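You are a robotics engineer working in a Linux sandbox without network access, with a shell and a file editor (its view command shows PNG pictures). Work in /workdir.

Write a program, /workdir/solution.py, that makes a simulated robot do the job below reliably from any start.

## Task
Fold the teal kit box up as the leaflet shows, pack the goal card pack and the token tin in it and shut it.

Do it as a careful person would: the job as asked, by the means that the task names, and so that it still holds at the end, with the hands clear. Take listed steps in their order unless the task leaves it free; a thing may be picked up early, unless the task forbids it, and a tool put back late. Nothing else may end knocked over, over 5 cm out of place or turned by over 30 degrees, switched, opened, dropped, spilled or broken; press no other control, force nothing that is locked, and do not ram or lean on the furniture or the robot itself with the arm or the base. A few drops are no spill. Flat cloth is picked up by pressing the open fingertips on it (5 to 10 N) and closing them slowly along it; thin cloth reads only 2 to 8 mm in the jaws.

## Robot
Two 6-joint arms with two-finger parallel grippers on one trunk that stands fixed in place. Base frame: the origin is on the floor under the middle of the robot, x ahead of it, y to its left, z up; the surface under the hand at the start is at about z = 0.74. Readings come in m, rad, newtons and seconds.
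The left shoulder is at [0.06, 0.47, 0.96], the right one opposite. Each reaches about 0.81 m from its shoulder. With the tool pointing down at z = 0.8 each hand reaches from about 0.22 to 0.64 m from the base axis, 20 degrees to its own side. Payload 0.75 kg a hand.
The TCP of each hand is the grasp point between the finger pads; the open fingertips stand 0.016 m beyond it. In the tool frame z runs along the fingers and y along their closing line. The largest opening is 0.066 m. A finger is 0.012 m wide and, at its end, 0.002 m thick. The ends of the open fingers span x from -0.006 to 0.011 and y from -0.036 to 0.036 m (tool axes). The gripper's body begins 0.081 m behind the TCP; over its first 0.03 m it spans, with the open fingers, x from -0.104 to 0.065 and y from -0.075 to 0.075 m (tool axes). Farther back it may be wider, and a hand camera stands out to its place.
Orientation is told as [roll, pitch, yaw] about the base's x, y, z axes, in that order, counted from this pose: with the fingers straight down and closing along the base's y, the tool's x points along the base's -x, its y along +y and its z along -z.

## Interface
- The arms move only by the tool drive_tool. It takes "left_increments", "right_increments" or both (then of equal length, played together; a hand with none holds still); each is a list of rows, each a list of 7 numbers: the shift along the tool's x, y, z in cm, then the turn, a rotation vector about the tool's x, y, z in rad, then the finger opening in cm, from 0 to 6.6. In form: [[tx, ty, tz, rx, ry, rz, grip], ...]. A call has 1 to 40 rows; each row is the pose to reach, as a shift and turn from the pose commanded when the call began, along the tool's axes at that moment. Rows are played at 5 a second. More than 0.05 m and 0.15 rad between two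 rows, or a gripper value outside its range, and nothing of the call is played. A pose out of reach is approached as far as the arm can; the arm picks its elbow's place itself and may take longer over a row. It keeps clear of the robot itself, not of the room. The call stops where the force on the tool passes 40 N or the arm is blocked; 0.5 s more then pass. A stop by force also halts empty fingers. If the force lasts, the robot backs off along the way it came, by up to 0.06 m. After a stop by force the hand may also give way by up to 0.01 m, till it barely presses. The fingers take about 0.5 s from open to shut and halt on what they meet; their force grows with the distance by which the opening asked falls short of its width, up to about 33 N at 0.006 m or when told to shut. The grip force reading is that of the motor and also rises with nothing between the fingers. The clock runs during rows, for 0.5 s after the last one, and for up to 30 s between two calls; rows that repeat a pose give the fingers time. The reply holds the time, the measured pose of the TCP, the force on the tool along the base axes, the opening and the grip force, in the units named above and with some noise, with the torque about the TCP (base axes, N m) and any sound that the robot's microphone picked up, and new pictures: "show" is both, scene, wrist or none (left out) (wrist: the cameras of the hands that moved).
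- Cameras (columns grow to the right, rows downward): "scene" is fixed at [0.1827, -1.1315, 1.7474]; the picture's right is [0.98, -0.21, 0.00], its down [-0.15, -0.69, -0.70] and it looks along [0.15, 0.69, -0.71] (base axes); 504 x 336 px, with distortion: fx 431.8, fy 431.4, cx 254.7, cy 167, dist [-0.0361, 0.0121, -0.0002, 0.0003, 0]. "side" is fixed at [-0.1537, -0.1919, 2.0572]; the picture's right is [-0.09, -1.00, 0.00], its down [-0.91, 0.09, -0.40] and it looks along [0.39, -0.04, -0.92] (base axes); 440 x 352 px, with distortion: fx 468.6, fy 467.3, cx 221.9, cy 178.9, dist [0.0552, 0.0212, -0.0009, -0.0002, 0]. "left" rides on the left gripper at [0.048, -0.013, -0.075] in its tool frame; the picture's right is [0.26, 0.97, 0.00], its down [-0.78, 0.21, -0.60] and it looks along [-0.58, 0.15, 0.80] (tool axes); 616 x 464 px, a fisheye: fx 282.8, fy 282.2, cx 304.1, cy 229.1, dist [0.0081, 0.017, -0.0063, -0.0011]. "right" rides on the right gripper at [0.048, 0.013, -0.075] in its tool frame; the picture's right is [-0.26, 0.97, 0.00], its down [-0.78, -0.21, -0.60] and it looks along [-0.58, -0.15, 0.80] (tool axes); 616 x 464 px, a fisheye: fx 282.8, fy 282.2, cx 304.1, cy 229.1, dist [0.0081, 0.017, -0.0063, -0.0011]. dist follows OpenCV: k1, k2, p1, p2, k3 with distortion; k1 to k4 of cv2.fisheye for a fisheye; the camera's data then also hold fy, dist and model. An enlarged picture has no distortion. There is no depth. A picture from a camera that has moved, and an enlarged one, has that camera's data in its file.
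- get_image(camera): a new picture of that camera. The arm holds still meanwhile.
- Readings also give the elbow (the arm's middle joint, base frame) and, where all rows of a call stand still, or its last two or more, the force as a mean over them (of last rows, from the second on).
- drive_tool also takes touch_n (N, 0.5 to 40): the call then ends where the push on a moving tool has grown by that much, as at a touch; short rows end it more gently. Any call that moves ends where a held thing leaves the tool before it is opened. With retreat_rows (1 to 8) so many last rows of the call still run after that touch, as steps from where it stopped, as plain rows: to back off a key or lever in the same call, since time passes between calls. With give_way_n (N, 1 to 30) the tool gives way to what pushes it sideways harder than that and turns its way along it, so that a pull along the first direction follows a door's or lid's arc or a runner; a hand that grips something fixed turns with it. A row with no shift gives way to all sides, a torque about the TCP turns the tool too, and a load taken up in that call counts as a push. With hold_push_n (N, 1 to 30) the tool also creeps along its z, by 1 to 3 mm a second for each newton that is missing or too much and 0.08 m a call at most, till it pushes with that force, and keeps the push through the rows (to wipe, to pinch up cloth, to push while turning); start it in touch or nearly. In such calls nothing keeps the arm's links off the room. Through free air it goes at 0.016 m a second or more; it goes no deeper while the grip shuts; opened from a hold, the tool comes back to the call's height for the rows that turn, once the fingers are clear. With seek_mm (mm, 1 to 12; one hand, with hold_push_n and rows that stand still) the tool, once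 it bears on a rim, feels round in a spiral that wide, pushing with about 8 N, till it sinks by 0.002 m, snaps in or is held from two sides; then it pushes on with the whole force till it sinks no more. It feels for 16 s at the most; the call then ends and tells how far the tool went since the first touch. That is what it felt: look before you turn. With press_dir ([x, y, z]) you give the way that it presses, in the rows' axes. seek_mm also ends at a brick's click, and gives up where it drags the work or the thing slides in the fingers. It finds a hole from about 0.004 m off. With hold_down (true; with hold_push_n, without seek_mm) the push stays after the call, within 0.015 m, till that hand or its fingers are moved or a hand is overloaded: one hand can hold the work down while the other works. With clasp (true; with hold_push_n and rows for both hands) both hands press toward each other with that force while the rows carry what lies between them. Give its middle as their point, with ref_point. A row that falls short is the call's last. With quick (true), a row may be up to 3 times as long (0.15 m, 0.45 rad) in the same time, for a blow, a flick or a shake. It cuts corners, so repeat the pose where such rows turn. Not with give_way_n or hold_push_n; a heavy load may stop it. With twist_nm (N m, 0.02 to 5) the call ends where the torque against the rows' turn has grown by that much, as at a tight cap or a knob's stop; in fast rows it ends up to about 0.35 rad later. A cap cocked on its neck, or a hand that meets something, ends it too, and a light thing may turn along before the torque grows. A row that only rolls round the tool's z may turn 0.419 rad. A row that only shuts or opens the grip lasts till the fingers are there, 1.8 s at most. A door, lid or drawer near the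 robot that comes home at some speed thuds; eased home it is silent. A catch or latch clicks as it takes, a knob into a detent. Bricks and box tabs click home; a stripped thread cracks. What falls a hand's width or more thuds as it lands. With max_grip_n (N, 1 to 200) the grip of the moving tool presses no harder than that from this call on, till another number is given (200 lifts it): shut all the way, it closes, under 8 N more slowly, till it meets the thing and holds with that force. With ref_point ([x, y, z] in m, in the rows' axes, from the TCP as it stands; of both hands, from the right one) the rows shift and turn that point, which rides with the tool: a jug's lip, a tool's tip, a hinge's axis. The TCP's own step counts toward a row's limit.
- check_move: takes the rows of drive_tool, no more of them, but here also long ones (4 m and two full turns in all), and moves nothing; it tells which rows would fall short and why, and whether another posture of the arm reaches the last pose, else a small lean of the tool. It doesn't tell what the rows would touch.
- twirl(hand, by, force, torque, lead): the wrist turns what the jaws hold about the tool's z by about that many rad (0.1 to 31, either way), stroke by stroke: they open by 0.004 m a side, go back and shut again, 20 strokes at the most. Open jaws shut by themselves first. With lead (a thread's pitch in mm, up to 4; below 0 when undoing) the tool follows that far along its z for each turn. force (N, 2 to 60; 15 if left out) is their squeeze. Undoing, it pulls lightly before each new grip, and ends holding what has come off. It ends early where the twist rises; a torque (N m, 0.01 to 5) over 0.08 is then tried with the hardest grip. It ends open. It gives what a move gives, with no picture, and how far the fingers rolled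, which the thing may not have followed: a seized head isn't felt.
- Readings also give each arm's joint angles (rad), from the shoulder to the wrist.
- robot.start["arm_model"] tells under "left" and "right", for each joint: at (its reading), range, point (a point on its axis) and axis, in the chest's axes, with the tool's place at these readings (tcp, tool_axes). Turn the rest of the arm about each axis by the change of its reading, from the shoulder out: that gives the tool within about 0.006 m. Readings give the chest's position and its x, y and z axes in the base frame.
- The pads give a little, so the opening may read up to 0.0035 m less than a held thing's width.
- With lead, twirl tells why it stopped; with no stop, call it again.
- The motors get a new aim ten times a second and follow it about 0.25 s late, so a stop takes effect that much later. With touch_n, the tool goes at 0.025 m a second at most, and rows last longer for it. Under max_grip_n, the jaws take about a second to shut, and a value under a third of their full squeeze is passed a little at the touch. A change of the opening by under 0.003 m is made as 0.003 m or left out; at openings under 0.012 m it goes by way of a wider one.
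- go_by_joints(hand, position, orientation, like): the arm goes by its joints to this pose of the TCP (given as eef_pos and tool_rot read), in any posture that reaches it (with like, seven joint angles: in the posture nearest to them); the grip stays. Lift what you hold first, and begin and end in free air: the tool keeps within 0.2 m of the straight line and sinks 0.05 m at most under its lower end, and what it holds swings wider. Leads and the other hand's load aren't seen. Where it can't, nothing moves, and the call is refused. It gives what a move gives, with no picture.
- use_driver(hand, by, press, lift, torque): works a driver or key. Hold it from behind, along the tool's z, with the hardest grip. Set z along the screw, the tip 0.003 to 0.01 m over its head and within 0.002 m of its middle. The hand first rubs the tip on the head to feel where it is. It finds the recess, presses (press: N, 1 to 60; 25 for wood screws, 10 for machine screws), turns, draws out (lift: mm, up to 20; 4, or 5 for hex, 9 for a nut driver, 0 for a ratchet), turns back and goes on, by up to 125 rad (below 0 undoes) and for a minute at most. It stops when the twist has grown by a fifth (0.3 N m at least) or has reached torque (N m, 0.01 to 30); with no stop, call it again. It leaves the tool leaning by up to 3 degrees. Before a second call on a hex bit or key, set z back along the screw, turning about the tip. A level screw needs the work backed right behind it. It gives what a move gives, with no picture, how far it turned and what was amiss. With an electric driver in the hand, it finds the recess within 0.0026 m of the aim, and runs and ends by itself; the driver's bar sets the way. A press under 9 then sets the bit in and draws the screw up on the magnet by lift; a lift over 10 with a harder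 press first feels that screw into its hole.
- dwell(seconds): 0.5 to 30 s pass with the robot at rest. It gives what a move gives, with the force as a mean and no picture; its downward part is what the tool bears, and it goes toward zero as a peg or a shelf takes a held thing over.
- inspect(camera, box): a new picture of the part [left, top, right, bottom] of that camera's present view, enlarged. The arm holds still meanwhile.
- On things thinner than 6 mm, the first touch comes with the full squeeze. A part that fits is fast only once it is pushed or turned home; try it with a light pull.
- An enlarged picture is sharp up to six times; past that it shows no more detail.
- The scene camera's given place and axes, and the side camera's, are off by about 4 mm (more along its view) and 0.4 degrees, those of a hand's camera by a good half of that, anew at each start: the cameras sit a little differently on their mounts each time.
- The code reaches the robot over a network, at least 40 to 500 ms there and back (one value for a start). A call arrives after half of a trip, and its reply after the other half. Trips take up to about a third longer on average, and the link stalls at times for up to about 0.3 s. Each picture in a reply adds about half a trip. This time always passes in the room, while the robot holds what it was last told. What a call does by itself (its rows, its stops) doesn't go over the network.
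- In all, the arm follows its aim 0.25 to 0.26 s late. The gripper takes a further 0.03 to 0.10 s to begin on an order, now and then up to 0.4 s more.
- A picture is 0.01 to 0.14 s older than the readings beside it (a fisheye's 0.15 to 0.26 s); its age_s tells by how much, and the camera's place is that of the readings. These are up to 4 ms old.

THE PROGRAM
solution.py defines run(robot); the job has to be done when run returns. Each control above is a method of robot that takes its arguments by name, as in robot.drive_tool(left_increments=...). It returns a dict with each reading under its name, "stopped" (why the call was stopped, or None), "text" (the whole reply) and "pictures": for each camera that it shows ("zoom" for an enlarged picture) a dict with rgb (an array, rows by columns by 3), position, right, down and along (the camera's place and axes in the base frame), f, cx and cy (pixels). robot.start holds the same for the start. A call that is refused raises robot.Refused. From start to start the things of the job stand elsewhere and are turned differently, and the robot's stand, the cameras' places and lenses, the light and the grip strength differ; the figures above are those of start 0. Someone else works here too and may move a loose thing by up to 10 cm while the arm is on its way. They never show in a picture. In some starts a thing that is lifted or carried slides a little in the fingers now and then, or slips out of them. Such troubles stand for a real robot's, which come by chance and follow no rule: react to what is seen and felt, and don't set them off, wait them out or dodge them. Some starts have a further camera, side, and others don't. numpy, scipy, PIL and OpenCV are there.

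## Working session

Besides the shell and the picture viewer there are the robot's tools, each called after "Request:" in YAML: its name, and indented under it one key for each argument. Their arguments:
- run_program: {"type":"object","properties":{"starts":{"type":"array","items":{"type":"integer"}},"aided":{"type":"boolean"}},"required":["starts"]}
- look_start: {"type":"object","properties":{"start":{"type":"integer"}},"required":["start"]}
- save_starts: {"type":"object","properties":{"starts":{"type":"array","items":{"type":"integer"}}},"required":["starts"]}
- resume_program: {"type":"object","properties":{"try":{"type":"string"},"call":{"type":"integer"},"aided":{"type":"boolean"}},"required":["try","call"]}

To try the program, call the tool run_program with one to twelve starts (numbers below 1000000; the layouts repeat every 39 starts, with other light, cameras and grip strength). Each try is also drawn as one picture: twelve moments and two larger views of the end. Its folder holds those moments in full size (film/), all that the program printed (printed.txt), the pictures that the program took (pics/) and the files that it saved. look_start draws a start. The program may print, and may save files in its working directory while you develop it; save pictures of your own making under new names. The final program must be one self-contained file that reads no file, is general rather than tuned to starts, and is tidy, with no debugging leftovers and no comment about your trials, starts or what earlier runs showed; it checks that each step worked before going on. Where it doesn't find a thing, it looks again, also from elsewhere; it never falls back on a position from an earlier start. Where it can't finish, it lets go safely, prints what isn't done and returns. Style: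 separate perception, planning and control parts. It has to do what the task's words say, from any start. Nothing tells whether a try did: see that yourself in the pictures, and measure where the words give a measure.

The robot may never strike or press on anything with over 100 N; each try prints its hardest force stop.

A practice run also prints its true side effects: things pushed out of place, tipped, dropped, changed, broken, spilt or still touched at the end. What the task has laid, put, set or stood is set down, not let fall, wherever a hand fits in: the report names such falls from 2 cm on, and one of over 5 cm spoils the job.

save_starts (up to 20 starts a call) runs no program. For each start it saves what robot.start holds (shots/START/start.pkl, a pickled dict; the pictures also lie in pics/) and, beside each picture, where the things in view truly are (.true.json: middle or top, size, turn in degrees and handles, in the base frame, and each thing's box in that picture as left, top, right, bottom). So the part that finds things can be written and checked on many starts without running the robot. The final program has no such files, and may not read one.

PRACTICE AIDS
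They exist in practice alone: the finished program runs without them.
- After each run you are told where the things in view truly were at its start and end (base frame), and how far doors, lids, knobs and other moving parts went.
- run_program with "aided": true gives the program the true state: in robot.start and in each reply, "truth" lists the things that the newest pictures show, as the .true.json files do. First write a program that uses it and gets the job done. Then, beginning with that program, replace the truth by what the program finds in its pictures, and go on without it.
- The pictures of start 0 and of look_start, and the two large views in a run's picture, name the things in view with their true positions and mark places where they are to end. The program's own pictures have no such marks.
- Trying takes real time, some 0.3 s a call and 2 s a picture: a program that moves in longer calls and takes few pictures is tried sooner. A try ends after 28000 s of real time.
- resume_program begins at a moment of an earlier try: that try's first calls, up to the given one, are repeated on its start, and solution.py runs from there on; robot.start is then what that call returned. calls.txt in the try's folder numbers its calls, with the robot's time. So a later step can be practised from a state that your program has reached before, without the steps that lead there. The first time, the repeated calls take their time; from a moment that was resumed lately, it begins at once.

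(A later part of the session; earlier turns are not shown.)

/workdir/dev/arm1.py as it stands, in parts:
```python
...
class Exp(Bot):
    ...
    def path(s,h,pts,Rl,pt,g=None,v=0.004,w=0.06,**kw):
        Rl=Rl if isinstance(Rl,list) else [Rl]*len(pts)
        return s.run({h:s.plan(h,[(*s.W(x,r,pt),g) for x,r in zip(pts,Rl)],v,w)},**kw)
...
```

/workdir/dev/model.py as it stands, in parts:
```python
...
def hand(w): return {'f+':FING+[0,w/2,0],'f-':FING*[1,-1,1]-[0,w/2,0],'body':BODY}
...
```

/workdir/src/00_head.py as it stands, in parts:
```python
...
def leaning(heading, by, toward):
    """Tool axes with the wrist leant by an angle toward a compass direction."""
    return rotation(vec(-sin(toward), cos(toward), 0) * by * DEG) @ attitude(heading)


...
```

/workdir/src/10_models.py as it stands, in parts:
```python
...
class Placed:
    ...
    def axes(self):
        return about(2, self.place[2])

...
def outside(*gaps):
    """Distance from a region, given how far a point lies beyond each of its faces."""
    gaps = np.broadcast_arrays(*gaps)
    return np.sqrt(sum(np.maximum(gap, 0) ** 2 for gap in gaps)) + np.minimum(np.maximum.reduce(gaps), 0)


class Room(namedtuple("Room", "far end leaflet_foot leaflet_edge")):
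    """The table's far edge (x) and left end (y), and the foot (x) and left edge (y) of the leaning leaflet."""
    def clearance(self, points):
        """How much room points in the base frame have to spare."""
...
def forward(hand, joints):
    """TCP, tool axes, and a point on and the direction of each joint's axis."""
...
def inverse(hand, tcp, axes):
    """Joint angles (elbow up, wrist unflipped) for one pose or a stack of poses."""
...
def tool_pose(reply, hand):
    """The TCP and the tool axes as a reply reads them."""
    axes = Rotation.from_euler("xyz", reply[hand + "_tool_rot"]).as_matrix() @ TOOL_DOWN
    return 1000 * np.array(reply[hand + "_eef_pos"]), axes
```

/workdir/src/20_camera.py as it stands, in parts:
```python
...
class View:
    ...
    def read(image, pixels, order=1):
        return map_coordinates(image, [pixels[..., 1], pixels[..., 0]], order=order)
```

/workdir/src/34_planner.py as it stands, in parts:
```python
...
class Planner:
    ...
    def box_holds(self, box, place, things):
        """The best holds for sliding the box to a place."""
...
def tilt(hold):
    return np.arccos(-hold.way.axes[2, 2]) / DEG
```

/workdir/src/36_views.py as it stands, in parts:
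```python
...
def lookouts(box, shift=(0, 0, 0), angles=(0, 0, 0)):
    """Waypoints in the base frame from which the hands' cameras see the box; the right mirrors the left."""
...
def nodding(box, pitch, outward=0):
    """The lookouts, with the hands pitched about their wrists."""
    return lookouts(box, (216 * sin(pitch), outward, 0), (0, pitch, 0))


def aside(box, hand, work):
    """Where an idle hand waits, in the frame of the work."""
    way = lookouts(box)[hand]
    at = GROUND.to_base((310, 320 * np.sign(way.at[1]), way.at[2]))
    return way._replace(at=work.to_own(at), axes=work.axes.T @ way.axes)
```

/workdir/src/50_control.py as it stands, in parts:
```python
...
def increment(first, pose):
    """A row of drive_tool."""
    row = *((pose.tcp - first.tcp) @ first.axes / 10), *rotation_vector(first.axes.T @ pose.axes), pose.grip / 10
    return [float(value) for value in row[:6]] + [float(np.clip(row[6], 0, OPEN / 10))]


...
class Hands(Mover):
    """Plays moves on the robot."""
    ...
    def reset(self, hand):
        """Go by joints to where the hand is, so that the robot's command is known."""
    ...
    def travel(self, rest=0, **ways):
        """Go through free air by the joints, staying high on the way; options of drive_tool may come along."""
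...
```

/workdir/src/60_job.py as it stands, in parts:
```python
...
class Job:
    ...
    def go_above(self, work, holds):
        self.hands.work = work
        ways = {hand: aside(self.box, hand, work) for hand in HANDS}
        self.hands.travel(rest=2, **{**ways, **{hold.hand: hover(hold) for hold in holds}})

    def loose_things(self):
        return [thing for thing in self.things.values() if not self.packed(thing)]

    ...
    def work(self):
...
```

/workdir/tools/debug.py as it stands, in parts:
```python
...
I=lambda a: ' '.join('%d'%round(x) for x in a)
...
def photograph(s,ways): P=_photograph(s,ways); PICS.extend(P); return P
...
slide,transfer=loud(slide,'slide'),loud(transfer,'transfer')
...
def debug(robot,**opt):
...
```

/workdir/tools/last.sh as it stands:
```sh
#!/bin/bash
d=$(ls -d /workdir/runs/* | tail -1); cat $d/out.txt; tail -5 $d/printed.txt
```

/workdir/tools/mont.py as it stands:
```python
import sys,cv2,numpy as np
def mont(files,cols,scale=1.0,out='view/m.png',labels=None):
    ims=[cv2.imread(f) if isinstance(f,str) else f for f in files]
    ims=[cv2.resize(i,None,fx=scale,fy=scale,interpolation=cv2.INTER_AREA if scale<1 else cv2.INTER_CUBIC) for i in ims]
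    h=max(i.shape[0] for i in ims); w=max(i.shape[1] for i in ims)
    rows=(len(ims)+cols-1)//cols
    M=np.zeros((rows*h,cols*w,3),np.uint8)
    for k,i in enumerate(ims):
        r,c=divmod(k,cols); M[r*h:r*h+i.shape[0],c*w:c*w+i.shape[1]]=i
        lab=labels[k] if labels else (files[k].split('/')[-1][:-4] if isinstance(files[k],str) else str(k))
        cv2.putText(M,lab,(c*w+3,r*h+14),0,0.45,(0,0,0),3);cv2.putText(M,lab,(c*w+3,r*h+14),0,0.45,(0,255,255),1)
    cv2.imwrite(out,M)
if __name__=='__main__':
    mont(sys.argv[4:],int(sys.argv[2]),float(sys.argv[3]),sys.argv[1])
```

```bash
cd /workdir && cat > solution.py <<'EOF'
exec(open('/workdir/tools/debug.py').read())
def first(job):
    H=job.hands; R=H.robot; box=job.box
    place=vec(320,38,-24)
    holds=job.planner.box_holds(box,place,job.loose_things()); print([(h.hand,h.way.at,round(tilt(h))) for h in holds])
    job.go_above(box,holds)
    _p=Hands.play
    def p(s,paths,**o):
        _p(s,paths,**o); print('       F',*[I(vec(*s.reply[h+'_force'])@s.work.axes)+' |' for h in HANDS])
    Hands.play=p
    slide(H,holds,place,PRESS)
    Hands.play=_p
    job.photograph(lookouts(box))
    for h in HANDS: print(h,I(H.tip(h)-H.aim(h)))
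    for k in range(2):
        for h in HANDS:
            a=tool_pose(H.reply,h)[0]; c=H.arms[h].command.tcp; H.reset(h); print(h,'cmd',I(c),'before',I(a),'after',I(tool_pose(H.reply,h)[0]),H.reply['text'][:200].replace('\n',' '))
        job.photograph(nodding(box,9))
        for h in HANDS: print(h,I(H.tip(h)-H.aim(h)))
def run(robot): debug(robot, truth_angles=True, verbose=('slide',), stop=9, resume='049_start0', first=first)
EOF
```

```text
(no output)
```

Request:
resume_program:
  try: "049_start0"
  call: 26
  aided: true

```text
start 0: the program ran to its end; ended at 125 s after 20 calls; force stops 0; side effects: none; picture: runs/055_start0/film.png
truly, at the start (base frame, m): teal kit box middle [0.326, -0.105, 0.741], turned -3.0 degrees; goal card pack middle [0.554, -0.119, 0.749], turned -78.0 degrees; teal kit box inside top [0.326, -0.103, 0.743], turned -3.0 degrees; token tin middle [0.527, 0.025, 0.749], turned -111.0 degrees; teal kit box inner wall middle [0.319, -0.247, 0.741], turned to 0.0 degrees (shut 90.0, open 0.0); teal kit box wall top middle [0.32, -0.223, 0.741], turned to -0.0 degrees (shut 90.0, open 0.0); teal kit box front wall middle [0.321, -0.198, 0.741], turned to -0.0 degrees (shut 90.0, open 0.0); teal kit box right front ear middle [0.426, -0.206, 0.741], turned to -0.0 degrees (shut 90.0, open 0.0); teal kit box lid middle [0.336, 0.076, 0.741], turned to 0.0 degrees (shut 90.0, open 0.0); teal kit box back wall middle [0.331, -0.012, 0.741], turned to -0.0 degrees (shut 90.0, open 0.0); teal kit box left front ear middle [0.216, -0.194, 0.741], turned to -0.0 degrees (shut 90.0, open 0.0); teal kit box right lid wing middle [0.432, 0.074, 0.741], turned to 0.0 degrees (shut 90.0, open 0.0); box leaflet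 middle [0.529, -0.475, 0.873], turned -90.0 degrees; teal kit box right back ear middle [0.436, -0.018, 0.741], turned to 0.0 degrees (shut 90.0, open 0.0); teal kit box lid flap middle [0.34, 0.159, 0.741], turned to 0.0 degrees (shut 90.0, open 0.0); teal kit box left lid wing middle [0.241, 0.084, 0.741], turned to 0.0 degrees (shut 90.0, open 0.0)
truly, at the end (base frame, m): teal kit box middle [0.347, 0.032, 0.742], turned -9.0 degrees; goal card pack middle [0.554, -0.119, 0.749], turned -78.0 degrees; teal kit box inside top [0.347, 0.034, 0.743], turned -9.0 degrees; token tin middle [0.527, 0.025, 0.749], turned -111.0 degrees; teal kit box lid flap middle [0.385, 0.276, 0.812], turned to 1.4 degrees (shut 90.0, open 0.0); teal kit box lid middle [0.374, 0.203, 0.772], turned to 27.7 degrees (shut 90.0, open 0.0); teal kit box right lid wing middle [0.468, 0.191, 0.774], turned to 0.1 degrees (shut 90.0, open 0.0); teal kit box left lid wing middle [0.279, 0.22, 0.774], turned to 0.1 degrees (shut 90.0, open 0.0); teal kit box back wall middle [0.361, 0.124, 0.742], turned to -0.0 degrees (shut 90.0, open 0.0); teal kit box right front ear middle [0.437, -0.079, 0.742], turned to 0.0 degrees (shut 90.0, open 0.0); teal kit box front wall middle [0.333, -0.06, 0.742], turned to -0.0 degrees (shut 90.0, open 0.0); teal kit box wall top middle [0.329, -0.085, 0.742], turned to 0.2 degrees (shut 90.0, open 0.0); teal kit box inner wall middle [0.325, -0.109, 0.742], turned to -0.0 degrees (shut 90.0, open 0.0); teal kit box right back ear middle [0.465, 0.107, 0.742], turned to 0.0 degrees (shut 90.0, open 0.0); teal kit box right side middle [0.451, 0.016, 0.742], turned to 0.0 degrees (shut 90.0, open 0.0); teal kit box left back ear middle [0.257, 0.139,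 0.742], turned to 0.0 degrees (shut 90.0, open 0.0)
truly, parts that move: teal kit box inner wall turns from 90 (shut) to 0 (open) degrees: 0 at the start, 0 to 0 on the way, -0 at the end; teal kit box wall top turns from 90 (shut) to 0 (open) degrees: -0 at the start, -0 to 0.2 on the way, 0.2 at the end; teal kit box front wall turns from 90 (shut) to 0 (open) degrees: -0 at the start, -0 to -0 on the way, -0 at the end; teal kit box right front ear turns from 90 (shut) to 0 (open) degrees: -0 at the start, -0 to -0 on the way, 0 at the end; teal kit box lid turns from 90 (shut) to 0 (open) degrees: 0 at the start, 0 to 29.2 on the way, 27.7 at the end; teal kit box back wall turns from 90 (shut) to 0 (open) degrees: -0 at the start, -0 to -0 on the way, -0 at the end; teal kit box left front ear turns from 90 (shut) to 0 (open) degrees: -0 at the start, -0 to -0 on the way, 0 at the end; teal kit box right lid wing turns from 90 (shut) to 0 (open) degrees: 0 at the start, 0 to 0.1 on the way, 0.1 at the end
```

```bash
cd /workdir && tools/last.sh
```

```text
[('left', array([ 0., 92.,  2.]), 22), ('right', array([  0., -92.,   2.]), 22)]
    106.4 l(0 92 2)e(-1 1 1)f(0 0 -15)w0 r(0 -92 2)e(-2 -1 -2)f(0 0 -15)w0 lid=29 (355 33 -5 z0 t0)
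       F 2 -2 21 | 1 3 15 |
    108.2 l(-1 90 2)e(-1 1 1)f(-1 -1 -15)w0 r(-62 -83 2)e(3 -7 0)f(-5 1 -15)w0 lid=28 (346 32 -9 z0 t0)
       F -6 4 19 | 8 4 6 |
    109.1 l(0 89 2)e(-3 2 0)f(-1 -1 -15)w0 r(-65 -77 2)e(4 -13 -1)f(-5 1 -15)w0 lid=28 (346 32 -9 z0 t0)
       F -9 7 22 | 8 2 6 |
    109.9 l(1 88 2)e(-4 3 0)f(-1 -1 -15)w0 r(-65 -70 2)e(4 -19 -1)f(-5 1 -15)w0 lid=28 (346 32 -9 z0 t0)
       F -11 9 23 | 5 -3 7 |
    110.8 l(3 87 2)e(-5 4 0)f(-1 -1 -15)w0 r(-65 -64 2)e(0 -24 -1)f(-5 1 -15)w0 lid=28 (346 32 -9 z0 t0)
       F -12 9 25 | 2 -7 7 |
    114.0 l(-1 90 77)e(1 -2 0)f(0 0 0)w0 r(-62 -83 77)e(11 -14 12)f(0 0 0)w0 lid=28 (347 32 -9 z1 t0)
       F 1 0 -5 | 0 1 -6 |
left 1 0 0
right 10 -16 11
left cmd 359 179 977 before 358 182 971 after 358 183 970 t: 119.8 left_eef_pos: [0.3575, 0.1826, 0.9695] left_tool_rot: [-0.01, 0.014, 0.024] left_force: [-0.2, 0.2, 3.3] left_ft_torque: [0.08, -0.02, 0.02] left_width: 0.066 left_finger_force: 0.0 left_join
right cmd 358 -73 981 before 365 -91 985 after 365 -91 982 t: 120.5 left_eef_pos: [0.3574, 0.1828, 0.9692] left_tool_rot: [-0.01, 0.014, 0.024] left_force: [0.1, -1.0, 2.9] left_ft_torque: [0.1, 0.04, 0.0] left_width: 0.066 left_finger_force: 0.1 left_joint a
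left 0 0 -1
right 0 2 0
left cmd 389 182 973 before 388 182 970 after 388 182 968 t: 123.0 left_eef_pos: [0.3875, 0.1824, 0.9678] left_tool_rot: [-0.01, -0.14, 0.023] left_force: [0.4, 0.6, 3.1] left_ft_torque: [-0.04, -0.08, -0.03] left_width: 0.066 left_finger_force: 0.1 left_joi
right cmd 388 -70 983 before 386 -72 975 after 386 -72 972 t: 123.8 left_eef_pos: [0.3874, 0.1825, 0.9676] left_tool_rot: [-0.009, -0.14, 0.023] left_force: [-0.1, -0.7, 2.0] left_ft_torque: [0.03, -0.08, 0.01] left_width: 0.066 left_finger_force: 0.1 left_jo
left 0 0 -3
right 1 0 0
DONE
t 125 wall 35 cpu 5 calls 20
```

```bash
cd /workdir && cat > solution.py <<'EOF'
exec(open('/workdir/tools/debug.py').read())
def first(job):
    H=job.hands; R=H.robot; box=job.box
    place=vec(320,38,-24)
    holds=job.planner.box_holds(box,place,job.loose_things())
    job.go_above(box,holds)
    _d=R.r.drive_tool
    def d(**a):
        c=R.r.check_move(**{k:v for k,v in a.items() if 'incr' in k}); print('CHECK',[k for k in c],c['text'][:900])
        r=_d(**a); print('KEYS',[k for k in r if not k.startswith(('left','right'))]); print('TEXT',[l for l in r['text'].split('\n') if not l.startswith(('left_','right_','chest'))][:4]); print(I(H.arms[RIGHT].command.tcp)); n.append(1)
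        if len(n)>=2: raise Enough
        return r
    n=[]
    R.drive_tool=d
    slide(H,holds,place,PRESS)
def run(robot): debug(robot, truth_angles=True, stop=9, resume='049_start0', first=first)
EOF
```

```text
(no output)
```

Request:
resume_program:
  try: "049_start0"
  call: 26

```text
start 0: the program ran to its end; ended at 108 s after 5 calls; force stops 0; side effects: kit box front is still touched; kit box back is still touched; picture: runs/056_start0/film.png
truly, at the start (base frame, m): teal kit box middle [0.326, -0.105, 0.741], turned -3.0 degrees; goal card pack middle [0.554, -0.119, 0.749], turned -78.0 degrees; teal kit box inside top [0.326, -0.103, 0.743], turned -3.0 degrees; token tin middle [0.527, 0.025, 0.749], turned -111.0 degrees; teal kit box inner wall middle [0.319, -0.247, 0.741], turned to 0.0 degrees (shut 90.0, open 0.0); teal kit box wall top middle [0.32, -0.223, 0.741], turned to -0.0 degrees (shut 90.0, open 0.0); teal kit box front wall middle [0.321, -0.198, 0.741], turned to -0.0 degrees (shut 90.0, open 0.0); teal kit box right front ear middle [0.426, -0.206, 0.741], turned to -0.0 degrees (shut 90.0, open 0.0); teal kit box lid middle [0.336, 0.076, 0.741], turned to 0.0 degrees (shut 90.0, open 0.0); teal kit box back wall middle [0.331, -0.012, 0.741], turned to -0.0 degrees (shut 90.0, open 0.0); teal kit box left front ear middle [0.216, -0.194, 0.741], turned to -0.0 degrees (shut 90.0, open 0.0); teal kit box right lid wing middle [0.432, 0.074, 0.741], turned to 0.0 degrees (shut 90.0, open 0.0); box leaflet middle [0.529, -0.475, 0.873], turned -90.0 degrees; teal kit box right back ear middle [0.436, -0.018, 0.741], turned to 0.0 degrees (shut 90.0, open 0.0); teal kit box lid flap middle [0.34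, 0.159, 0.741], turned to 0.0 degrees (shut 90.0, open 0.0); teal kit box left lid wing middle [0.241, 0.084, 0.741], turned to 0.0 degrees (shut 90.0, open 0.0)
truly, at the end (base frame, m): teal kit box middle [0.346, 0.033, 0.741], turned -9.0 degrees; goal card pack middle [0.554, -0.119, 0.749], turned -78.0 degrees; teal kit box inside top [0.346, 0.035, 0.743], turned -9.0 degrees; token tin middle [0.527, 0.025, 0.749], turned -111.0 degrees; teal kit box back wall middle [0.36, 0.125, 0.741], turned to -0.0 degrees (shut 90.0, open 0.0); teal kit box front wall middle [0.331, -0.059, 0.741], turned to -0.0 degrees (shut 90.0, open 0.0); teal kit box wall top middle [0.327, -0.083, 0.741], turned to 0.2 degrees (shut 90.0, open 0.0); teal kit box left front ear middle [0.227, -0.045, 0.742], turned to 0.0 degrees (shut 90.0, open 0.0); teal kit box inner wall middle [0.324, -0.108, 0.742], turned to -0.0 degrees (shut 90.0, open 0.0); teal kit box lid middle [0.373, 0.205, 0.773], turned to 27.9 degrees (shut 90.0, open 0.0); teal kit box left back ear middle [0.256, 0.141, 0.742], turned to 0.0 degrees (shut 90.0, open 0.0); teal kit box right back ear middle [0.464, 0.108, 0.742], turned to 0.0 degrees (shut 90.0, open 0.0); teal kit box left side middle [0.241, 0.05, 0.742], turned to 0.0 degrees (shut 90.0, open 0.0); teal kit box left lid wing middle [0.279, 0.222, 0.774], turned to 0.1 degrees (shut 90.0, open 0.0); teal kit box right lid wing middle [0.468, 0.192, 0.774], turned to 0.1 degrees (shut 90.0, open 0.0); teal kit box right side middle [0.45, 0.017, 0.742], turned to 0.0 degrees (shut 90.0, open 0.0)
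truly, parts that move: teal kit box inner wall turns from 90 (shut) to 0 (open) degrees: 0 at the start, 0 to 0 on the way, -0 at the end; teal kit box wall top turns from 90 (shut) to 0 (open) degrees: -0 at the start, -0 to 0.2 on the way, 0.2 at the end; teal kit box front wall turns from 90 (shut) to 0 (open) degrees: -0 at the start, -0 to -0 on the way, -0 at the end; teal kit box right front ear turns from 90 (shut) to 0 (open) degrees: -0 at the start, -0 to -0 on the way, 0 at the end; teal kit box lid turns from 90 (shut) to 0 (open) degrees: 0 at the start, 0 to 29.2 on the way, 27.9 at the end; teal kit box back wall turns from 90 (shut) to 0 (open) degrees: -0 at the start, -0 to -0 on the way, -0 at the end; teal kit box left front ear turns from 90 (shut) to 0 (open) degrees: -0 at the start, -0 to -0 on the way, 0 at the end; teal kit box right lid wing turns from 90 (shut) to 0 (open) degrees: 0 at the start, 0 to 0.1 on the way, 0.1 at the end
```

```bash
cd /workdir && tools/last.sh | cut -c1-1200
```

```text
CHECK ['stopped', 'text', 'every row is in reach', 'pictures'] every row is in reach
KEYS ['stopped', 'text', 't', 'chest position', 'chest axes', 'pictures']
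TEXT ['t: 105.7', "left joints allow a turn about the tool's z of: [1.571, -4.363]", "right joints allow a turn about the tool's z of: [4.014, -1.92]"]
337 -64 750
CHECK ['stopped', 'text', 'right hand would fall short', 'pictures'] right hand would fall short: row 6, 7 (row 6: the arm would meet the robot's body; short by 0.007 m and 0.035 rad; no clear posture reaches the last pose from here; it does with the tool turned by [-0.244, 0.087, 0.0] rad about the base axes)
KEYS ['stopped', 'text', 't', 'chest position', 'chest axes', 'pictures']
TEXT ['t: 107.5', "right hand out of reach, approached as far as the arm can: row 6 (row 6: the arm would meet the robot's body; short by 0.006 m and 0.035 rad)", "left joints allow a turn about the tool's z of: [1.222, -4.712]", "right joints allow a turn about the tool's z of: [2.443, 0.0]"]
257 -38 764
t 102 wall 13 cpu 4 calls 1
```

```bash
cd /workdir && cat tools/fake.py tools/clear.py; grep -rn "check_move" --include=*.py . | grep -v "^./runs" | head; grep -l "check_move" runs/*/solution.py | head
```

```text
class Fake:
    class Refused(Exception): pass
    def __init__(s,n):
        s.start=st=start(n); s.t=st['t']; s.n=0; s.p={h:tool_pose(st,h) for h in HANDS}; s.w={h:66 for h in HANDS}
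    def rep(s):
        s.n+=1; r=dict(t=s.t,stopped=None,text='',pictures=s.start['pictures'])
        for h,(p,R) in s.p.items(): r.update({h+'_eef_pos':(p/1000).tolist(),h+'_tool_rot':Rotation.from_matrix(R@TOOL_DOWN).as_euler('xyz').tolist(),h+'_width':s.w[h]/1000,h+'_finger_force':0,h+'_force':[0,0,0]})
        return r
    def go_by_joints(s,hand,position,orientation,like=None):
        s.p[hand]=np.array(position)*1000,Rotation.from_euler('xyz',orientation).as_matrix()@TOOL_DOWN; s.t+=2; return s.rep()
    def drive_tool(s,**k):
        for h in HANDS:
            rows=k.get(h+'_increments')
            if not rows: continue
            assert len(rows)<=40; p0,R0=s.p[h]
            for r in rows:
                p=p0+R0@np.array(r[:3])*10; R=R0@rotation(r[3:6]); pp,RR=s.p[h]; d=length(p-pp),length(rotation_vector(RR.T@R))
                assert d[0]<=50 and d[1]<=.15,('step',h,d); s.p[h]=p,R; s.w[h]=r[6]*10
            T=len(rows)/5+.5
        s.t+=T; return s.rep()
    def dwell(s,seconds): s.t+=seconds; return s.rep()
    def get_image(s,camera): return s.rep()
"""dry run of all stages with the dense hand model: hand-hand and body-box clearances"""
exec(open('/workdir/tools/lib.py').read()); exec(open('/workdir/tools/fake.py').read())
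sys.path.insert(0,'/workdir/dev'); import model
n=int(sys.argv[1]); only=list(map(int,sys.argv[2:])); R=Fake(n); J=Job(R); H=J.hands; J.room=room0(n); P=Planner(J.room); box=Box(place_of(truth0(n)['teal kit box']))
for h in HANDS: H.reset(h)
H.missing=lambda h: np.zeros(3); H.tip=H.aim; _play=H.play; worst={}
def play(paths,**o):
    cnt=max(map(len,paths.values())); W=Walls(box).tree if box.outline()[:,2].max()>750 else None
    for i in sorted({*range(0,cnt,2),cnt-1}):
        ps={h:paths[h][min(i,len(paths[h])-1)] if h in paths else H.pose[h] for h in HANDS}
        X={h:{k:v@p.axes.T+p.tcp for k,v in model.hand(p.grip).items()} for h,p in ps.items()}; A={h:np.vstack(list(x.values()))[::2] for h,x in X.items()}
        d={'hands':cKDTree(A[LEFT]).query(A[RIGHT],distance_upper_bound=40)[0].min()}
        for h in paths:
            d[h[0]+'-room']=J.room.clearance(A[h]).min()+12; d[h[0]+'-table']=X[h]['body'][:,2].min()-TABLE
            if W: d[h[0]+'-box']=W.query(X[h]['body'],distance_upper_bound=40)[0].min()
        for k,v in d.items():
            if v<min(15,worst.get(k,(99,))[0]): worst[k]=(round(v),R.n-n0,i)
    _play(paths,**o)
H.play=play
for i,st in enumerate(STAGES):
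    worst={}; n0=R.n; t=R.t
    if not P.suits(st,box.place,[]): box=box.moved(P.station(STAGES[i:],box,[]))
    if st.goals and(not only or i in only):
        H.work=GROUND; H.travel(**nodding(box,-9)); H.travel(**nodding(box,9)); n0=R.n; H.work=box; st.act(H); box=st.expected(box); H.work=GROUND; H.travel(**nodding(box,-9))
        print(i,st.name,box.place,'%.0fs'%(R.t-t),worst)
    box=st.expected(box)
./solution.py:9:        c=R.r.check_move(**{k:v for k,v in a.items() if 'incr' in k}); print('CHECK',[k for k in c],c['text'][:900])
runs/003_start0/solution.py
runs/056_start0/solution.py
```

```bash
cd /workdir && cat > solution.py <<'EOF'
exec(open('/workdir/tools/debug.py').read())
def first(job):
    H=job.hands; R=H.robot; rng=np.random.default_rng(0); out=[]
    for h in HANDS: H.reset(h)
    H.work=GROUND
    H.travel(rest=2,**{h:aside(Box((330,0,0)),h,GROUND) for h in HANDS})
    def P(tcp,axes,g): return Pose(vec(*tcp),axes,g,0,0)
    for k in range(360):
        h=HANDS[k%2]; s=1 if h==LEFT else -1; c=H.arms[h].command
        A=leaning(rng.uniform(-130,60)*s,rng.uniform(0,60),rng.uniform(0,180)*s); y=s*rng.uniform(-60,260); z=TABLE+rng.choice([rng.uniform(0,40),rng.uniform(0,200)]); g=rng.choice([0,66])
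        ps=[P((350,y,TABLE+200),A,g),P((350,y,z),A,g),P((130,y,z),A,g)]
        out.append(('body',h,[tuple(p[:3]) for p in ps],R.check_move(**{h+'_increments':[increment(c,p) for p in ps]})['text']))
    for k in range(160):
        g=rng.choice([0,66],2); AL=leaning(rng.uniform(-110,20),rng.uniform(0,45),rng.uniform(30,150)); AR=leaning(rng.uniform(-20,110),rng.uniform(0,45),-rng.uniform(30,150))
        a=vec(350,60,TABLE+60); b=vec(350+rng.uniform(-30,30),-220,TABLE+60+rng.uniform(-30,30))
        L=[P(a,AL,g[0])]*2; Q=[P(b,AR,g[1]),P(b+(0,290,0),AR,g[1])]
        out.append(('hands',[tuple(p[:3]) for p in L],[tuple(p[:3]) for p in Q],R.check_move(left_increments=[increment(H.arms[LEFT].command,p) for p in L],right_increments=[increment(H.arms[RIGHT].command,p) for p in Q])['text']))
    pickle.dump(out,open('probe.pkl','wb'))
def run(robot): debug(robot, first=first)
EOF
```

```text
(no output)
```

Request:
run_program:
  starts: [0]

```text
start 0: the program ran to its end; ended at 33 s after 523 calls; force stops 0; side effects: none; picture: runs/057_start0/film.png
truly, at the start (base frame, m): teal kit box middle [0.326, -0.105, 0.741], turned -3.0 degrees; goal card pack middle [0.554, -0.119, 0.749], turned -78.0 degrees; teal kit box inside top [0.326, -0.103, 0.743], turned -3.0 degrees; token tin middle [0.527, 0.025, 0.749], turned -111.0 degrees; teal kit box inner wall middle [0.319, -0.247, 0.741], turned to 0.0 degrees (shut 90.0, open 0.0); teal kit box wall top middle [0.32, -0.223, 0.741], turned to -0.0 degrees (shut 90.0, open 0.0); teal kit box front wall middle [0.321, -0.198, 0.741], turned to -0.0 degrees (shut 90.0, open 0.0); teal kit box right front ear middle [0.426, -0.206, 0.741], turned to -0.0 degrees (shut 90.0, open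 0.0); teal kit box lid middle [0.336, 0.076, 0.741], turned to 0.0 degrees (shut 90.0, open 0.0); teal kit box back wall middle [0.331, -0.012, 0.741], turned to -0.0 degrees (shut 90.0, open 0.0); teal kit box left front ear middle [0.216, -0.194, 0.741], turned to -0.0 degrees (shut 90.0, open 0.0); teal kit box right lid wing middle [0.432, 0.074, 0.741], turned to 0.0 degrees (shut 90.0, open 0.0); box leaflet middle [0.529, -0.475, 0.873], turned -90.0 degrees; teal kit box right back ear middle [0.436, -0.018, 0.741], turned to 0.0 degrees (shut 90.0, open 0.0); teal kit box lid flap middle [0.34, 0.159, 0.741], turned to 0.0 degrees (shut 90.0, open 0.0); teal kit box left lid wing middle [0.241, 0.084, 0.741], turned to 0.0 degrees (shut 90.0, open 0.0)
truly, at the end (base frame, m): teal kit box middle [0.326, -0.105, 0.741], turned -3.0 degrees; goal card pack middle [0.554, -0.119, 0.749], turned -78.0 degrees; teal kit box inside top [0.326, -0.103, 0.743], turned -3.0 degrees; token tin middle [0.527, 0.025, 0.749], turned -111.0 degrees; teal kit box inner wall middle [0.319, -0.247, 0.741], turned to 0.0 degrees (shut 90.0, open 0.0); teal kit box wall top middle [0.32, -0.223, 0.741], turned to -0.0 degrees (shut 90.0, open 0.0); teal kit box front wall middle [0.321, -0.198, 0.741], turned to -0.0 degrees (shut 90.0, open 0.0); teal kit box left front ear middle [0.216, -0.194, 0.741], turned to -0.0 degrees (shut 90.0, open 0.0); teal kit box right front ear middle [0.426, -0.206, 0.741], turned to -0.0 degrees (shut 90.0, open 0.0); teal kit box lid flap middle [0.34, 0.159, 0.741], turned to 0.0 degrees (shut 90.0, open 0.0); box leaflet middle [0.529, -0.475, 0.873], turned -90.0 degrees; teal kit box left side middle [0.221, -0.099, 0.741], turned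 to 0.0 degrees (shut 90.0, open 0.0); teal kit box right side middle [0.432, -0.111, 0.741], turned to 0.0 degrees (shut 90.0, open 0.0); teal kit box lid middle [0.336, 0.076, 0.741], turned to 0.0 degrees (shut 90.0, open 0.0); teal kit box left lid wing middle [0.241, 0.084, 0.741], turned to 0.0 degrees (shut 90.0, open 0.0); teal kit box right lid wing middle [0.432, 0.074, 0.741], turned to 0.0 degrees (shut 90.0, open 0.0)
truly, parts that move: teal kit box inner wall turns from 90 (shut) to 0 (open) degrees: 0 at the start, 0 to 0 on the way, 0 at the end; teal kit box wall top turns from 90 (shut) to 0 (open) degrees: -0 at the start, -0 to -0 on the way, -0 at the end; teal kit box front wall turns from 90 (shut) to 0 (open) degrees: -0 at the start, -0 to -0 on the way, -0 at the end; teal kit box right front ear turns from 90 (shut) to 0 (open) degrees: -0 at the start, -0 to -0 on the way, -0 at the end; teal kit box lid turns from 90 (shut) to 0 (open) degrees: 0 at the start, 0 to 0 on the way, 0 at the end; teal kit box back wall turns from 90 (shut) to 0 (open) degrees: -0 at the start, -0 to -0 on the way, -0 at the end; teal kit box left front ear turns from 90 (shut) to 0 (open) degrees: -0 at the start, -0 to -0 on the way, -0 at the end; teal kit box right lid wing turns from 90 (shut) to 0 (open) degrees: 0 at the start, 0 to 0 on the way, 0 at the end
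```

```bash
cd /workdir && tools/last.sh | cut -c1-300; python3 - <<'EOF'
import pickle,glob,re,collections
O=pickle.load(open(sorted(glob.glob('/workdir/runs/*/probe.pkl'))[-1],'rb'))
C=collections.Counter((o[0],re.sub(r'[-\d.]+','#',o[-1])[:110]) for o in O)
for k,v in C.most_common(14): print(v,k)
EOF
```

```text
DONE
t 5 wall 74 cpu 1 calls 523
125 ('body', "right hand would fall short: row # (row #: the arm would meet the robot's body; short by # m and # rad; no cle")
122 ('body', "left hand would fall short: row # (row #: the arm would meet the robot's body; short by # m and # rad; no clea")
96 ('hands', 'right hand would fall short: row # (row #: the arm would meet the other arm; short by # m and # rad; another p')
67 ('body', 'every row is in reach')
31 ('hands', 'every row is in reach')
19 ('hands', 'right hand would fall short: row # (row #: the arm would meet the other arm; short by # m and # rad; no clear ')
7 ('body', 'left hand would fall short: row #, # (row #: joint # at its end (# is at the shoulder); short by # m and # rad')
7 ('body', 'left hand would fall short: row #, #, # (row #: the arm is stretched; short by # m and # rad; no clear posture')
7 ('hands', 'right hand would fall short: row # (row #: joint # at its end (# is at the shoulder); short by # m and # rad; ')
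5 ('body', 'right hand would fall short: row #, # (row #: joint # at its end (# is at the shoulder); short by # m and # ra')
4 ('body', 'left hand would fall short: row # (row #: joint # at its end (# is at the shoulder); short by # m and # rad; n')
4 ('hands', "right hand would fall short: row #, # (row #: the arm can't take that pose from this posture; short by # m and")
3 ('body', "right hand would fall short: row #, #, # (row #: the arm can't take that pose from this posture; short by # m ")
3 ('body', 'right hand would fall short: row # (row #: joint # at its end (# is at the shoulder); short by # m and # rad; ')
```

```bash
cd /workdir && cat > tools/probe.py <<'EOF'
exec(open('/workdir/tools/lib.py').read()); import re
sys.path.insert(0,'/workdir/dev'); import model
O=pickle.load(open('/workdir/runs/057_start0/probe.pkl','rb')); B=[]; Hh=[]
for o in O:
    m=re.search(r"\(row (\d+): the arm would meet the (robot's body|other arm); short by ([\d.]+) m and ([\d.]+) rad",o[-1])
    if o[0]=='body':
        tcp,A,g=o[2][-1]
        if m and m[1]=='3': B.append((o[1],Pose(tcp+(1000*float(m[3]),0,0),A,g,0,0),1))
        elif 'every' in o[-1]: B.append((o[1],Pose(tcp,A,g,0,0),0))
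    elif m and m[1]=='2' and o[-1].startswith('right'):
        tcp,A,g=o[2][-1]; Hh.append((Pose(*o[1][-1],0,0),Pose(tcp-(0,1000*float(m[3]),0),A,g,0,0),float(m[4])))
def dense(p): return np.vstack(list(model.hand(p.grip).values()))@p.axes.T+p.tcp
if __name__=='__main__':
    rm=Room(900,900,900,-900)
    for name,f in(('coarse',hand_points),('dense',dense)):
        c=np.array([rm.clearance(f(p)).min()+20 for h,p,hit in B]); hit=np.array([b[2] for b in B])>0
        print(name,'hit',np.percentile(c[hit],[0,5,25,50,75,90,95,100]),'free',np.percentile(c[~hit],[0,5,25,50]))
    for (h,p,k),d in sorted(zip(B,c),key=lambda x:-x[1]):
        if k and d>24: X=dense(p); i=X[:,0].argmin(); print(h[0],p.tcp-(0,0,740),p.axes[:,2].round(2)*100,'d %.0f'%d,'minx',X[i]-(0,0,740)) if np.random.rand()<.35 else 0
    d=np.array([cKDTree(dense(a)).query(dense(b))[0].min() for a,b,_ in Hh]); print('hands',len(d),np.percentile(d,[0,5,25,50,75,90,95,100]))
EOF
python3 tools/probe.py | head -50; sed -n 1,60p dev/model.py | grep -n "def hand" -A22
```

```text
coarse hit [-1208.4 -1047.7  -790.2     4.8     9.7    19.     27.7    38.8] free [ 3.4 11.2 27.  50.4]
dense hit [-1232.2 -1054.8  -790.2     4.4     9.1    18.9    27.3    38.6] free [ 3.4 11.2 27.  50.4]
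r [ 240.  -143.6   72.9] [ 14.  10. -99.] d 39 minx [ 152.1 -167.9  157.5]
l [218.  -21.4  45.6] [-57. -52. -64.] d 37 minx [196.5  35.  134.5]
l [235.  -37.1  95.1] [ 41.  -4. -91.] d 35 minx [108.8  -6.3 278.6]
l [228.   34.8 113.5] [ 60. -18. -78.] d 30 minx [ 58.9  63.8 258.8]
r [ 224.  -150.7   83.4] [-13.  56. -82.] d 28 minx [ 161.8 -141.4  218.2]
r [ 208.  -212.5   35.6] [-65.  39. -65.] d 26 minx [ 190.9 -211.3   28.8]
hands 115 [ 0.1  0.2  0.4  0.9  1.4  2.   3.7 12.8]
36:def hand(w): return {'f+':FING+[0,w/2,0],'f-':FING*[1,-1,1]-[0,w/2,0],'body':BODY}
37-def pdist(X,T,n):
38-    R,t=T[n]; Y=(X-t)@R; P=np.array(PAN[n][3],float); E=np.roll(P,-1,0)-P; N=np.c_[E[:,1],-E[:,0]]/np.linalg.norm(E,axis=1)[:,None]
39-    d=(Y[:,:2]@N.T-(P*N).sum(1)).max(1); z=np.abs(Y[:,2]-HT)-HT
40-    return np.where((d<0)&(z<0),np.maximum(d,z),np.hypot(np.maximum(d,0),np.maximum(z,0))).min()
41-def draw(ang,hands,view,size=420,scale=0.9,ctr=(0,40,50)):
42-    """orthographic sketch; view=(azimuth, elevation); hands: list of (p mm, R, w) in the box frame"""
43-    a,e=view[0]*D,view[1]*D; d=np.array([np.cos(a)*np.cos(e),np.sin(a)*np.cos(e),np.sin(e)]); r=np.array([-np.sin(a),np.cos(a),0]); up=np.cross(d,r)
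44-    px=lambda X: np.round(np.c_[(X-ctr)@r,-(X-ctr)@up]*scale+size/2).astype(np.int32)
45-    im=np.full((size,size,3),255,np.uint8); T=frames(ang)
46-    for n,(R,t) in T.items():
47-        P=np.c_[PAN[n][3],np.full(len(PAN[n][3]),HT)]@R.T+t; cv2.polylines(im,[px(P)],True,(130,130,0),1,cv2.LINE_AA)
48-    for (p,R,w),c in zip(hands,((0,0,200),(200,0,0))):
49-        q=px(np.vstack(list(hand(w).values()))@R.T+p); ok=((q>=0)&(q<size)).all(1); im[q[ok,1],q[ok,0]]=c
50-    return im
```

```bash
cd /workdir && cat > /tmp/p2.py <<'EOF'
__name__='x'; exec(open('/workdir/tools/probe.py').read())
hit=np.array([b[2] for b in B])>0
def arm_pts(h,p):
    j=inverse(h,p.tcp,p.axes); _,_,piv,_=forward(h,j); return piv
def plate(X,e,z0,z1): return outside(X[:,0]-e,X[:,2]-TABLE-z1,z0-(X[:,2]-TABLE))
D=[dense(p)[::3] for h,p,k in B]
c=np.array([plate(X,170,50,93).min() for X in D]); print('hit',np.percentile(c[hit],[0,5,25,50,75,90,95,100]),'free',np.percentile(c[~hit],[0,5,25,50]))
r=least_squares(lambda v:[plate(X,*v[:3]).min()-v[3] for X,k in zip(D,hit) if k],[170,50,93,5],loss='cauchy',f_scale=2); print(r.x,np.percentile(r.fun,[0,5,25,50,75,90,95,100]))
for (h,p,k),X in zip(B,D):
    d=plate(X,*r.x[:3]); 
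    if k and abs(d.min()-r.x[3])>9: q=X[d.argmin()]; print(h[0],p.tcp-(0,0,740),p.axes[:,2].round(2)*100,'d %.0f'%(d.min()-r.x[3]),'at',q-(0,0,740),'tool',(q-p.tcp)@p.axes)
EOF
python3 /tmp/p2.py | head -40; grep -n "BODY\|FING" dev/model.py | head
```

```text
hit [-8.8 -2.1  5.3  8.2 11.3 20.  27.9 38.8] free [ 3.6 11.2 28.9 50.6]
[ 228.  -149.1  145.5  -49.8] [-17.1  -8.7  -2.1   0.1   2.8  11.5  18.1  26.9]
r [ 211.  -220.5   67.2] [-54.  50. -68.] d 18 at [ 196.6 -218.    69.7] tool [11.9 -5.1  7.3]
l [209.  -43.4  39.7] [-55. -49. -67.] d 16 at [194.   28.2 103.9] tool [ 65.  -18.7 -70. ]
r [257.   56.8  14.6] [ 36.  21. -91.] d -17 at [161.2  51.6  76.5] tool [ 65.  -18.7 -92. ]
l [327.  128.8  12.8] [ 72.  -5. -69.] d -9 at [169.   69.8  50.2] tool [-102.2  -25.  -137. ]
r [ 207.  -194.9   72.5] [-39.  63. -67.] d 10 at [ 188.2 -292.1  102.6] tool [ 21.  -69.2 -74. ]
r [ 214.  -203.    95.3] [-26.  24. -94.] d 18 at [ 196.7 -203.1  110.9] tool [ 17.6 -11.4 -10.2]
r [ 208.  -212.5   35.6] [-65.  39. -65.] d 13 at [ 190.9 -211.3   28.8] tool [ 9.  2. 16.]
l [235.  -37.1  95.1] [ 41.  -4. -91.] d 21 at [199.3 -22.7 115.3] tool [ 19.5 -19.8 -33.5]
r [226.  -34.2  16.8] [-28.  27. -92.] d 13 at [179.7 -41.6 109. ] tool [ 21.   69.2 -74. ]
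r [ 244.  -169.3   42.3] [   4.    8. -100.] d 13 at [ 191.1 -214.6  106.8] tool [ 59.5  24.  -70. ]
l [347.  138.7   7.8] [ 78. -37. -50.] d -15 at [163.  205.4  72.1] tool [  33.   -33.  -200.7]
l [228.   34.8 113.5] [ 60. -18. -78.] d 21 at [194.3  29.2 116.8] tool [ 21.4  15.6 -21.8]
r [ 228.  -145.4  112. ] [ 53.  39. -75.] d 22 at [ 141.1 -205.5  118.1] tool [ 10.7  75.  -74. ]
r [ 224.  -150.7   83.4] [-13.  56. -82.] d 23 at [ 201.3 -164.5  118.5] tool [-20.8  19.8 -33.5]
l [216.  -31.8  44.5] [-28. -26. -93.] d 14 at [192.2 -17.9  96.4] tool [ 29.  -24.  -45.1]
l [211.  195.7  28. ] [ -0. -38. -93.] d -10 at [166.7 241.4  85.2] tool [ 43.  24. -70.]
r [ 181.  -183.2    9.1] [-83.  17. -53.] d -15 at [ 162.8 -180.1    8.5] tool [ 9.  2. 16.]
r [ 240.  -143.6   72.9] [ 14.  10. -99.] d 22 at [ 200.4 -133.9  117. ] tool [-26.  25. -48.]
l [242.    9.8  42. ] [   4.   -7. -100.] d 14 at [187.8  70.6 109.7] tool [ 10.7 -75.  -74. ]
r [207.   43.4 115.4] [-47.  65. -60.] d 15 at [193.6  52.5 108.9] tool [ 6.6 -2.  16. ]
l [218.  -21.4  45.6] [-57. -52. -64.] d 27 at [205.1 -24.2  34.2] tool [ 6.6 -2.  16. ]
r [ 219.  -169.7   26.9] [-49.  20. -85.] d 26 at [ 193.5 -203.4  121.4] tool [ 21.   69.2 -74. ]
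r [196.  -10.1  29. ] [-25.  51. -83.] d -14 at [164.1 -77.9  81.7] tool [ 54. -24. -70.]
r [ 229.  -230.2   72. ] [ -2.  16. -99.] d 19 at [ 197.6 -253.7  114.4] tool [ 29.   21.4 -45.1]
l [217.  139.9  73.3] [-28.  -7. -96.] d 20 at [197.8 141.  113.8] tool [ 22.4  19.8 -33.5]
l [214.   29.7  85.1] [  -5.   -1. -100.] d 12 at [189.8  28.7 105.2] tool [ 20.5 -14.5 -18.9]
l [325.   62.4   3.8] [ 74. -31. -60.] d -13 at [165.3 118.1  80.8] tool [  23.6  -33.  -181.3]
l [207.  173.2  16.5] [-48. -14. -87.] d 13 at [186.1 172.4 109.2] tool [ 59.5  24.  -70. ]
r [218.  -74.7  30.4] [-43.  34. -83.] d 11 at [ 188.8 -141.7  107.1] tool [ 10.7  75.  -74. ]
l [222.  114.5  71.8] [-26. -18. -95.] d 27 at [205.  112.4 121.3] tool [-21.  -22.9 -42.2]
l [242.  177.9 100.1] [ 51. -28. -81.] d 21 at [199.5 215.2 115.9] tool [ 29.  -24.  -45.1]
r [213.   11.  105.1] [   7.    1. -100.] d 17 at [195.3   5.7 108.2] tool [15.7  9.3 -4.4]
l [220.  209.1  36.2] [-42. -50. -76.] d 11 at [188.9 288.5  99. ] tool [ 10.7 -75.  -74. ]
r [ 340.  -219.3    3.7] [ 75.  36. -55.] d -9 at [ 169.  -301.3   80.9] tool [  33.    23.6 -200.7]
l [216.  -14.  103.5] [ 16.  -5. -99.] d 16 at [194.6  -7.5 110. ] tool [ 17.6 -11.4 -10.2]
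r [210.   16.8  28.8] [ -2.  41. -91.] d -10 at [154.8 -28.5  86.1] tool [ 54. -24. -70.]
l [193.   87.3  11.3] [-47. -60. -65.] d -10 at [167.9 154.2  76.2] tool [ 65.   13.3 -70. ]
l [202.   55.    0.4] [-38. -68. -62.] d -11 at [167.6 120.2  62.6] tool [ 65.   13.3 -70. ]
34:FING=np.vstack([_hull(_q(-3,9,0,2,16),_q(-26,30,6,25,-48)),_hull(_q(-26,30,6,25,-48),_q(-19,19,7,25,-74),5)])
35:BODY=np.vstack([_hull(_q(-15,21,-75,75,-74),_q(-15,21,-75,75,-98),6),_hull(_q(43,65,-24,24,-70),_q(20,65,-24,24,-92),6),_hull(_q(-40,13,-25,25,-86),_q(-40,13,-25,25,-133),8),_hull(_q(-110,-95,-25,25,-97),_q(-110,-40,-25,25,-137),8),_hull(_q(-33,33,-33,33,-133),_q(-33,33,-33,33,-220),10)])
36:def hand(w): return {'f+':FING+[0,w/2,0],'f-':FING*[1,-1,1]-[0,w/2,0],'body':BODY}
```

```bash
cd /workdir && cat > /tmp/p2.py <<'EOF'
__name__='x'; exec(open('/workdir/tools/probe.py').read())
hit=np.array([b[2] for b in B])>0
D=[dense(p)[::2]-(0,0,TABLE) for h,p,k in B]
import matplotlib
EOF
cat > /tmp/p3.py <<'EOF'
__name__='x'; exec(open('/workdir/tools/probe.py').read())
hit=np.array([b[2] for b in B])>0
D=[dense(p)-(0,0,TABLE) for h,p,k in B]
# envelope of all reached hand points: min x per height band, and per y band
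X=np.vstack(D)
for z in range(-10,330,15):
    m=(X[:,2]>=z)&(X[:,2]<z+15); 
    mins=np.sort([d[(d[:,2]>=z)&(d[:,2]<z+15),0].min() for d in D if ((d[:,2]>=z)&(d[:,2]<z+15)).any()]); print(z,mins[[0,2,5,10,20,40]] if len(mins)>40 else mins[:5])
import re
print([re.search(r'short by ([\d.]+) m and ([\d.]+)',o[-1]).groups() for o in O[:60] if "robot's body" in o[-1]][:30])
EOF
python3 /tmp/p3.py
```

```text
-10 [165.3 173.6 177.5 190.3 199.  213.3]
5 [162.6 171.8 174.6 179.2 187.  195.1]
20 [172.3 174.1 175.5 177.9 181.6 187.1]
35 [165.5 173.  176.2 177.2 179.3 181.6]
50 [164.  168.7 173.3 174.4 176.6 178.9]
65 [155.5 163.  166.8 171.3 174.2 175.8]
80 [142.1 143.8 148.4 162.2 167.4 172.5]
95 [ 91.4 114.  125.2 139.7 148.1 161.5]
110 [ 36.   80.3 106.7 112.9 129.  145.6]
125 [ 22.2  67.3  90.5 100.1 116.2 135.9]
140 [ 12.9  22.6  76.2  91.1 101.4 117.7]
155 [  5.9  22.9  51.1  81.1  93.2 108.7]
170 [11.9 23.6 32.  64.5 82.8 98.6]
185 [-11.   12.   24.   37.3  73.   93.6]
200 [-32.1  -1.5  19.5  28.5  54.1  85.8]
215 [-46.2 -14.7  21.4  31.6  52.4  83.8]
230 [-60.3 -25.5  13.9  36.   48.3  82.7]
245 [-54.9 -29.1   7.1  31.5  54.7  80.5]
260 [-54.4 -33.1 -12.7  25.   57.8  74.6]
275 [-47.1 -43.9 -11.   16.5  58.3  88. ]
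290 [-61.1 -37.3 -23.6  19.7  54.   91.7]
305 [-58.7 -43.5  -7.5  10.8  55.2  99.6]
320 [-51.1 -40.8 -17.1  13.7  56.1 106.1]
[('0.125', '0.0'), ('0.159', '0.0'), ('0.105', '0.0'), ('0.081', '0.0'), ('0.079', '0.0'), ('0.081', '0.0'), ('0.063', '0.0'), ('0.112', '0.0'), ('0.112', '0.0'), ('0.084', '0.0'), ('0.117', '0.0'), ('0.07', '0.0'), ('0.127', '0.0'), ('0.168', '0.0'), ('0.146', '0.0'), ('0.095', '0.0'), ('0.115', '0.0'), ('0.197', '0.0'), ('0.095', '0.0'), ('0.088', '0.0'), ('0.104', '0.0'), ('0.137', '0.0'), ('0.058', '0.0'), ('0.136', '0.0'), ('0.117', '0.0'), ('0.077', '0.0'), ('0.063', '0.0'), ('0.095', '0.0'), ('0.086', '0.0'), ('0.088', '0.0')]
```

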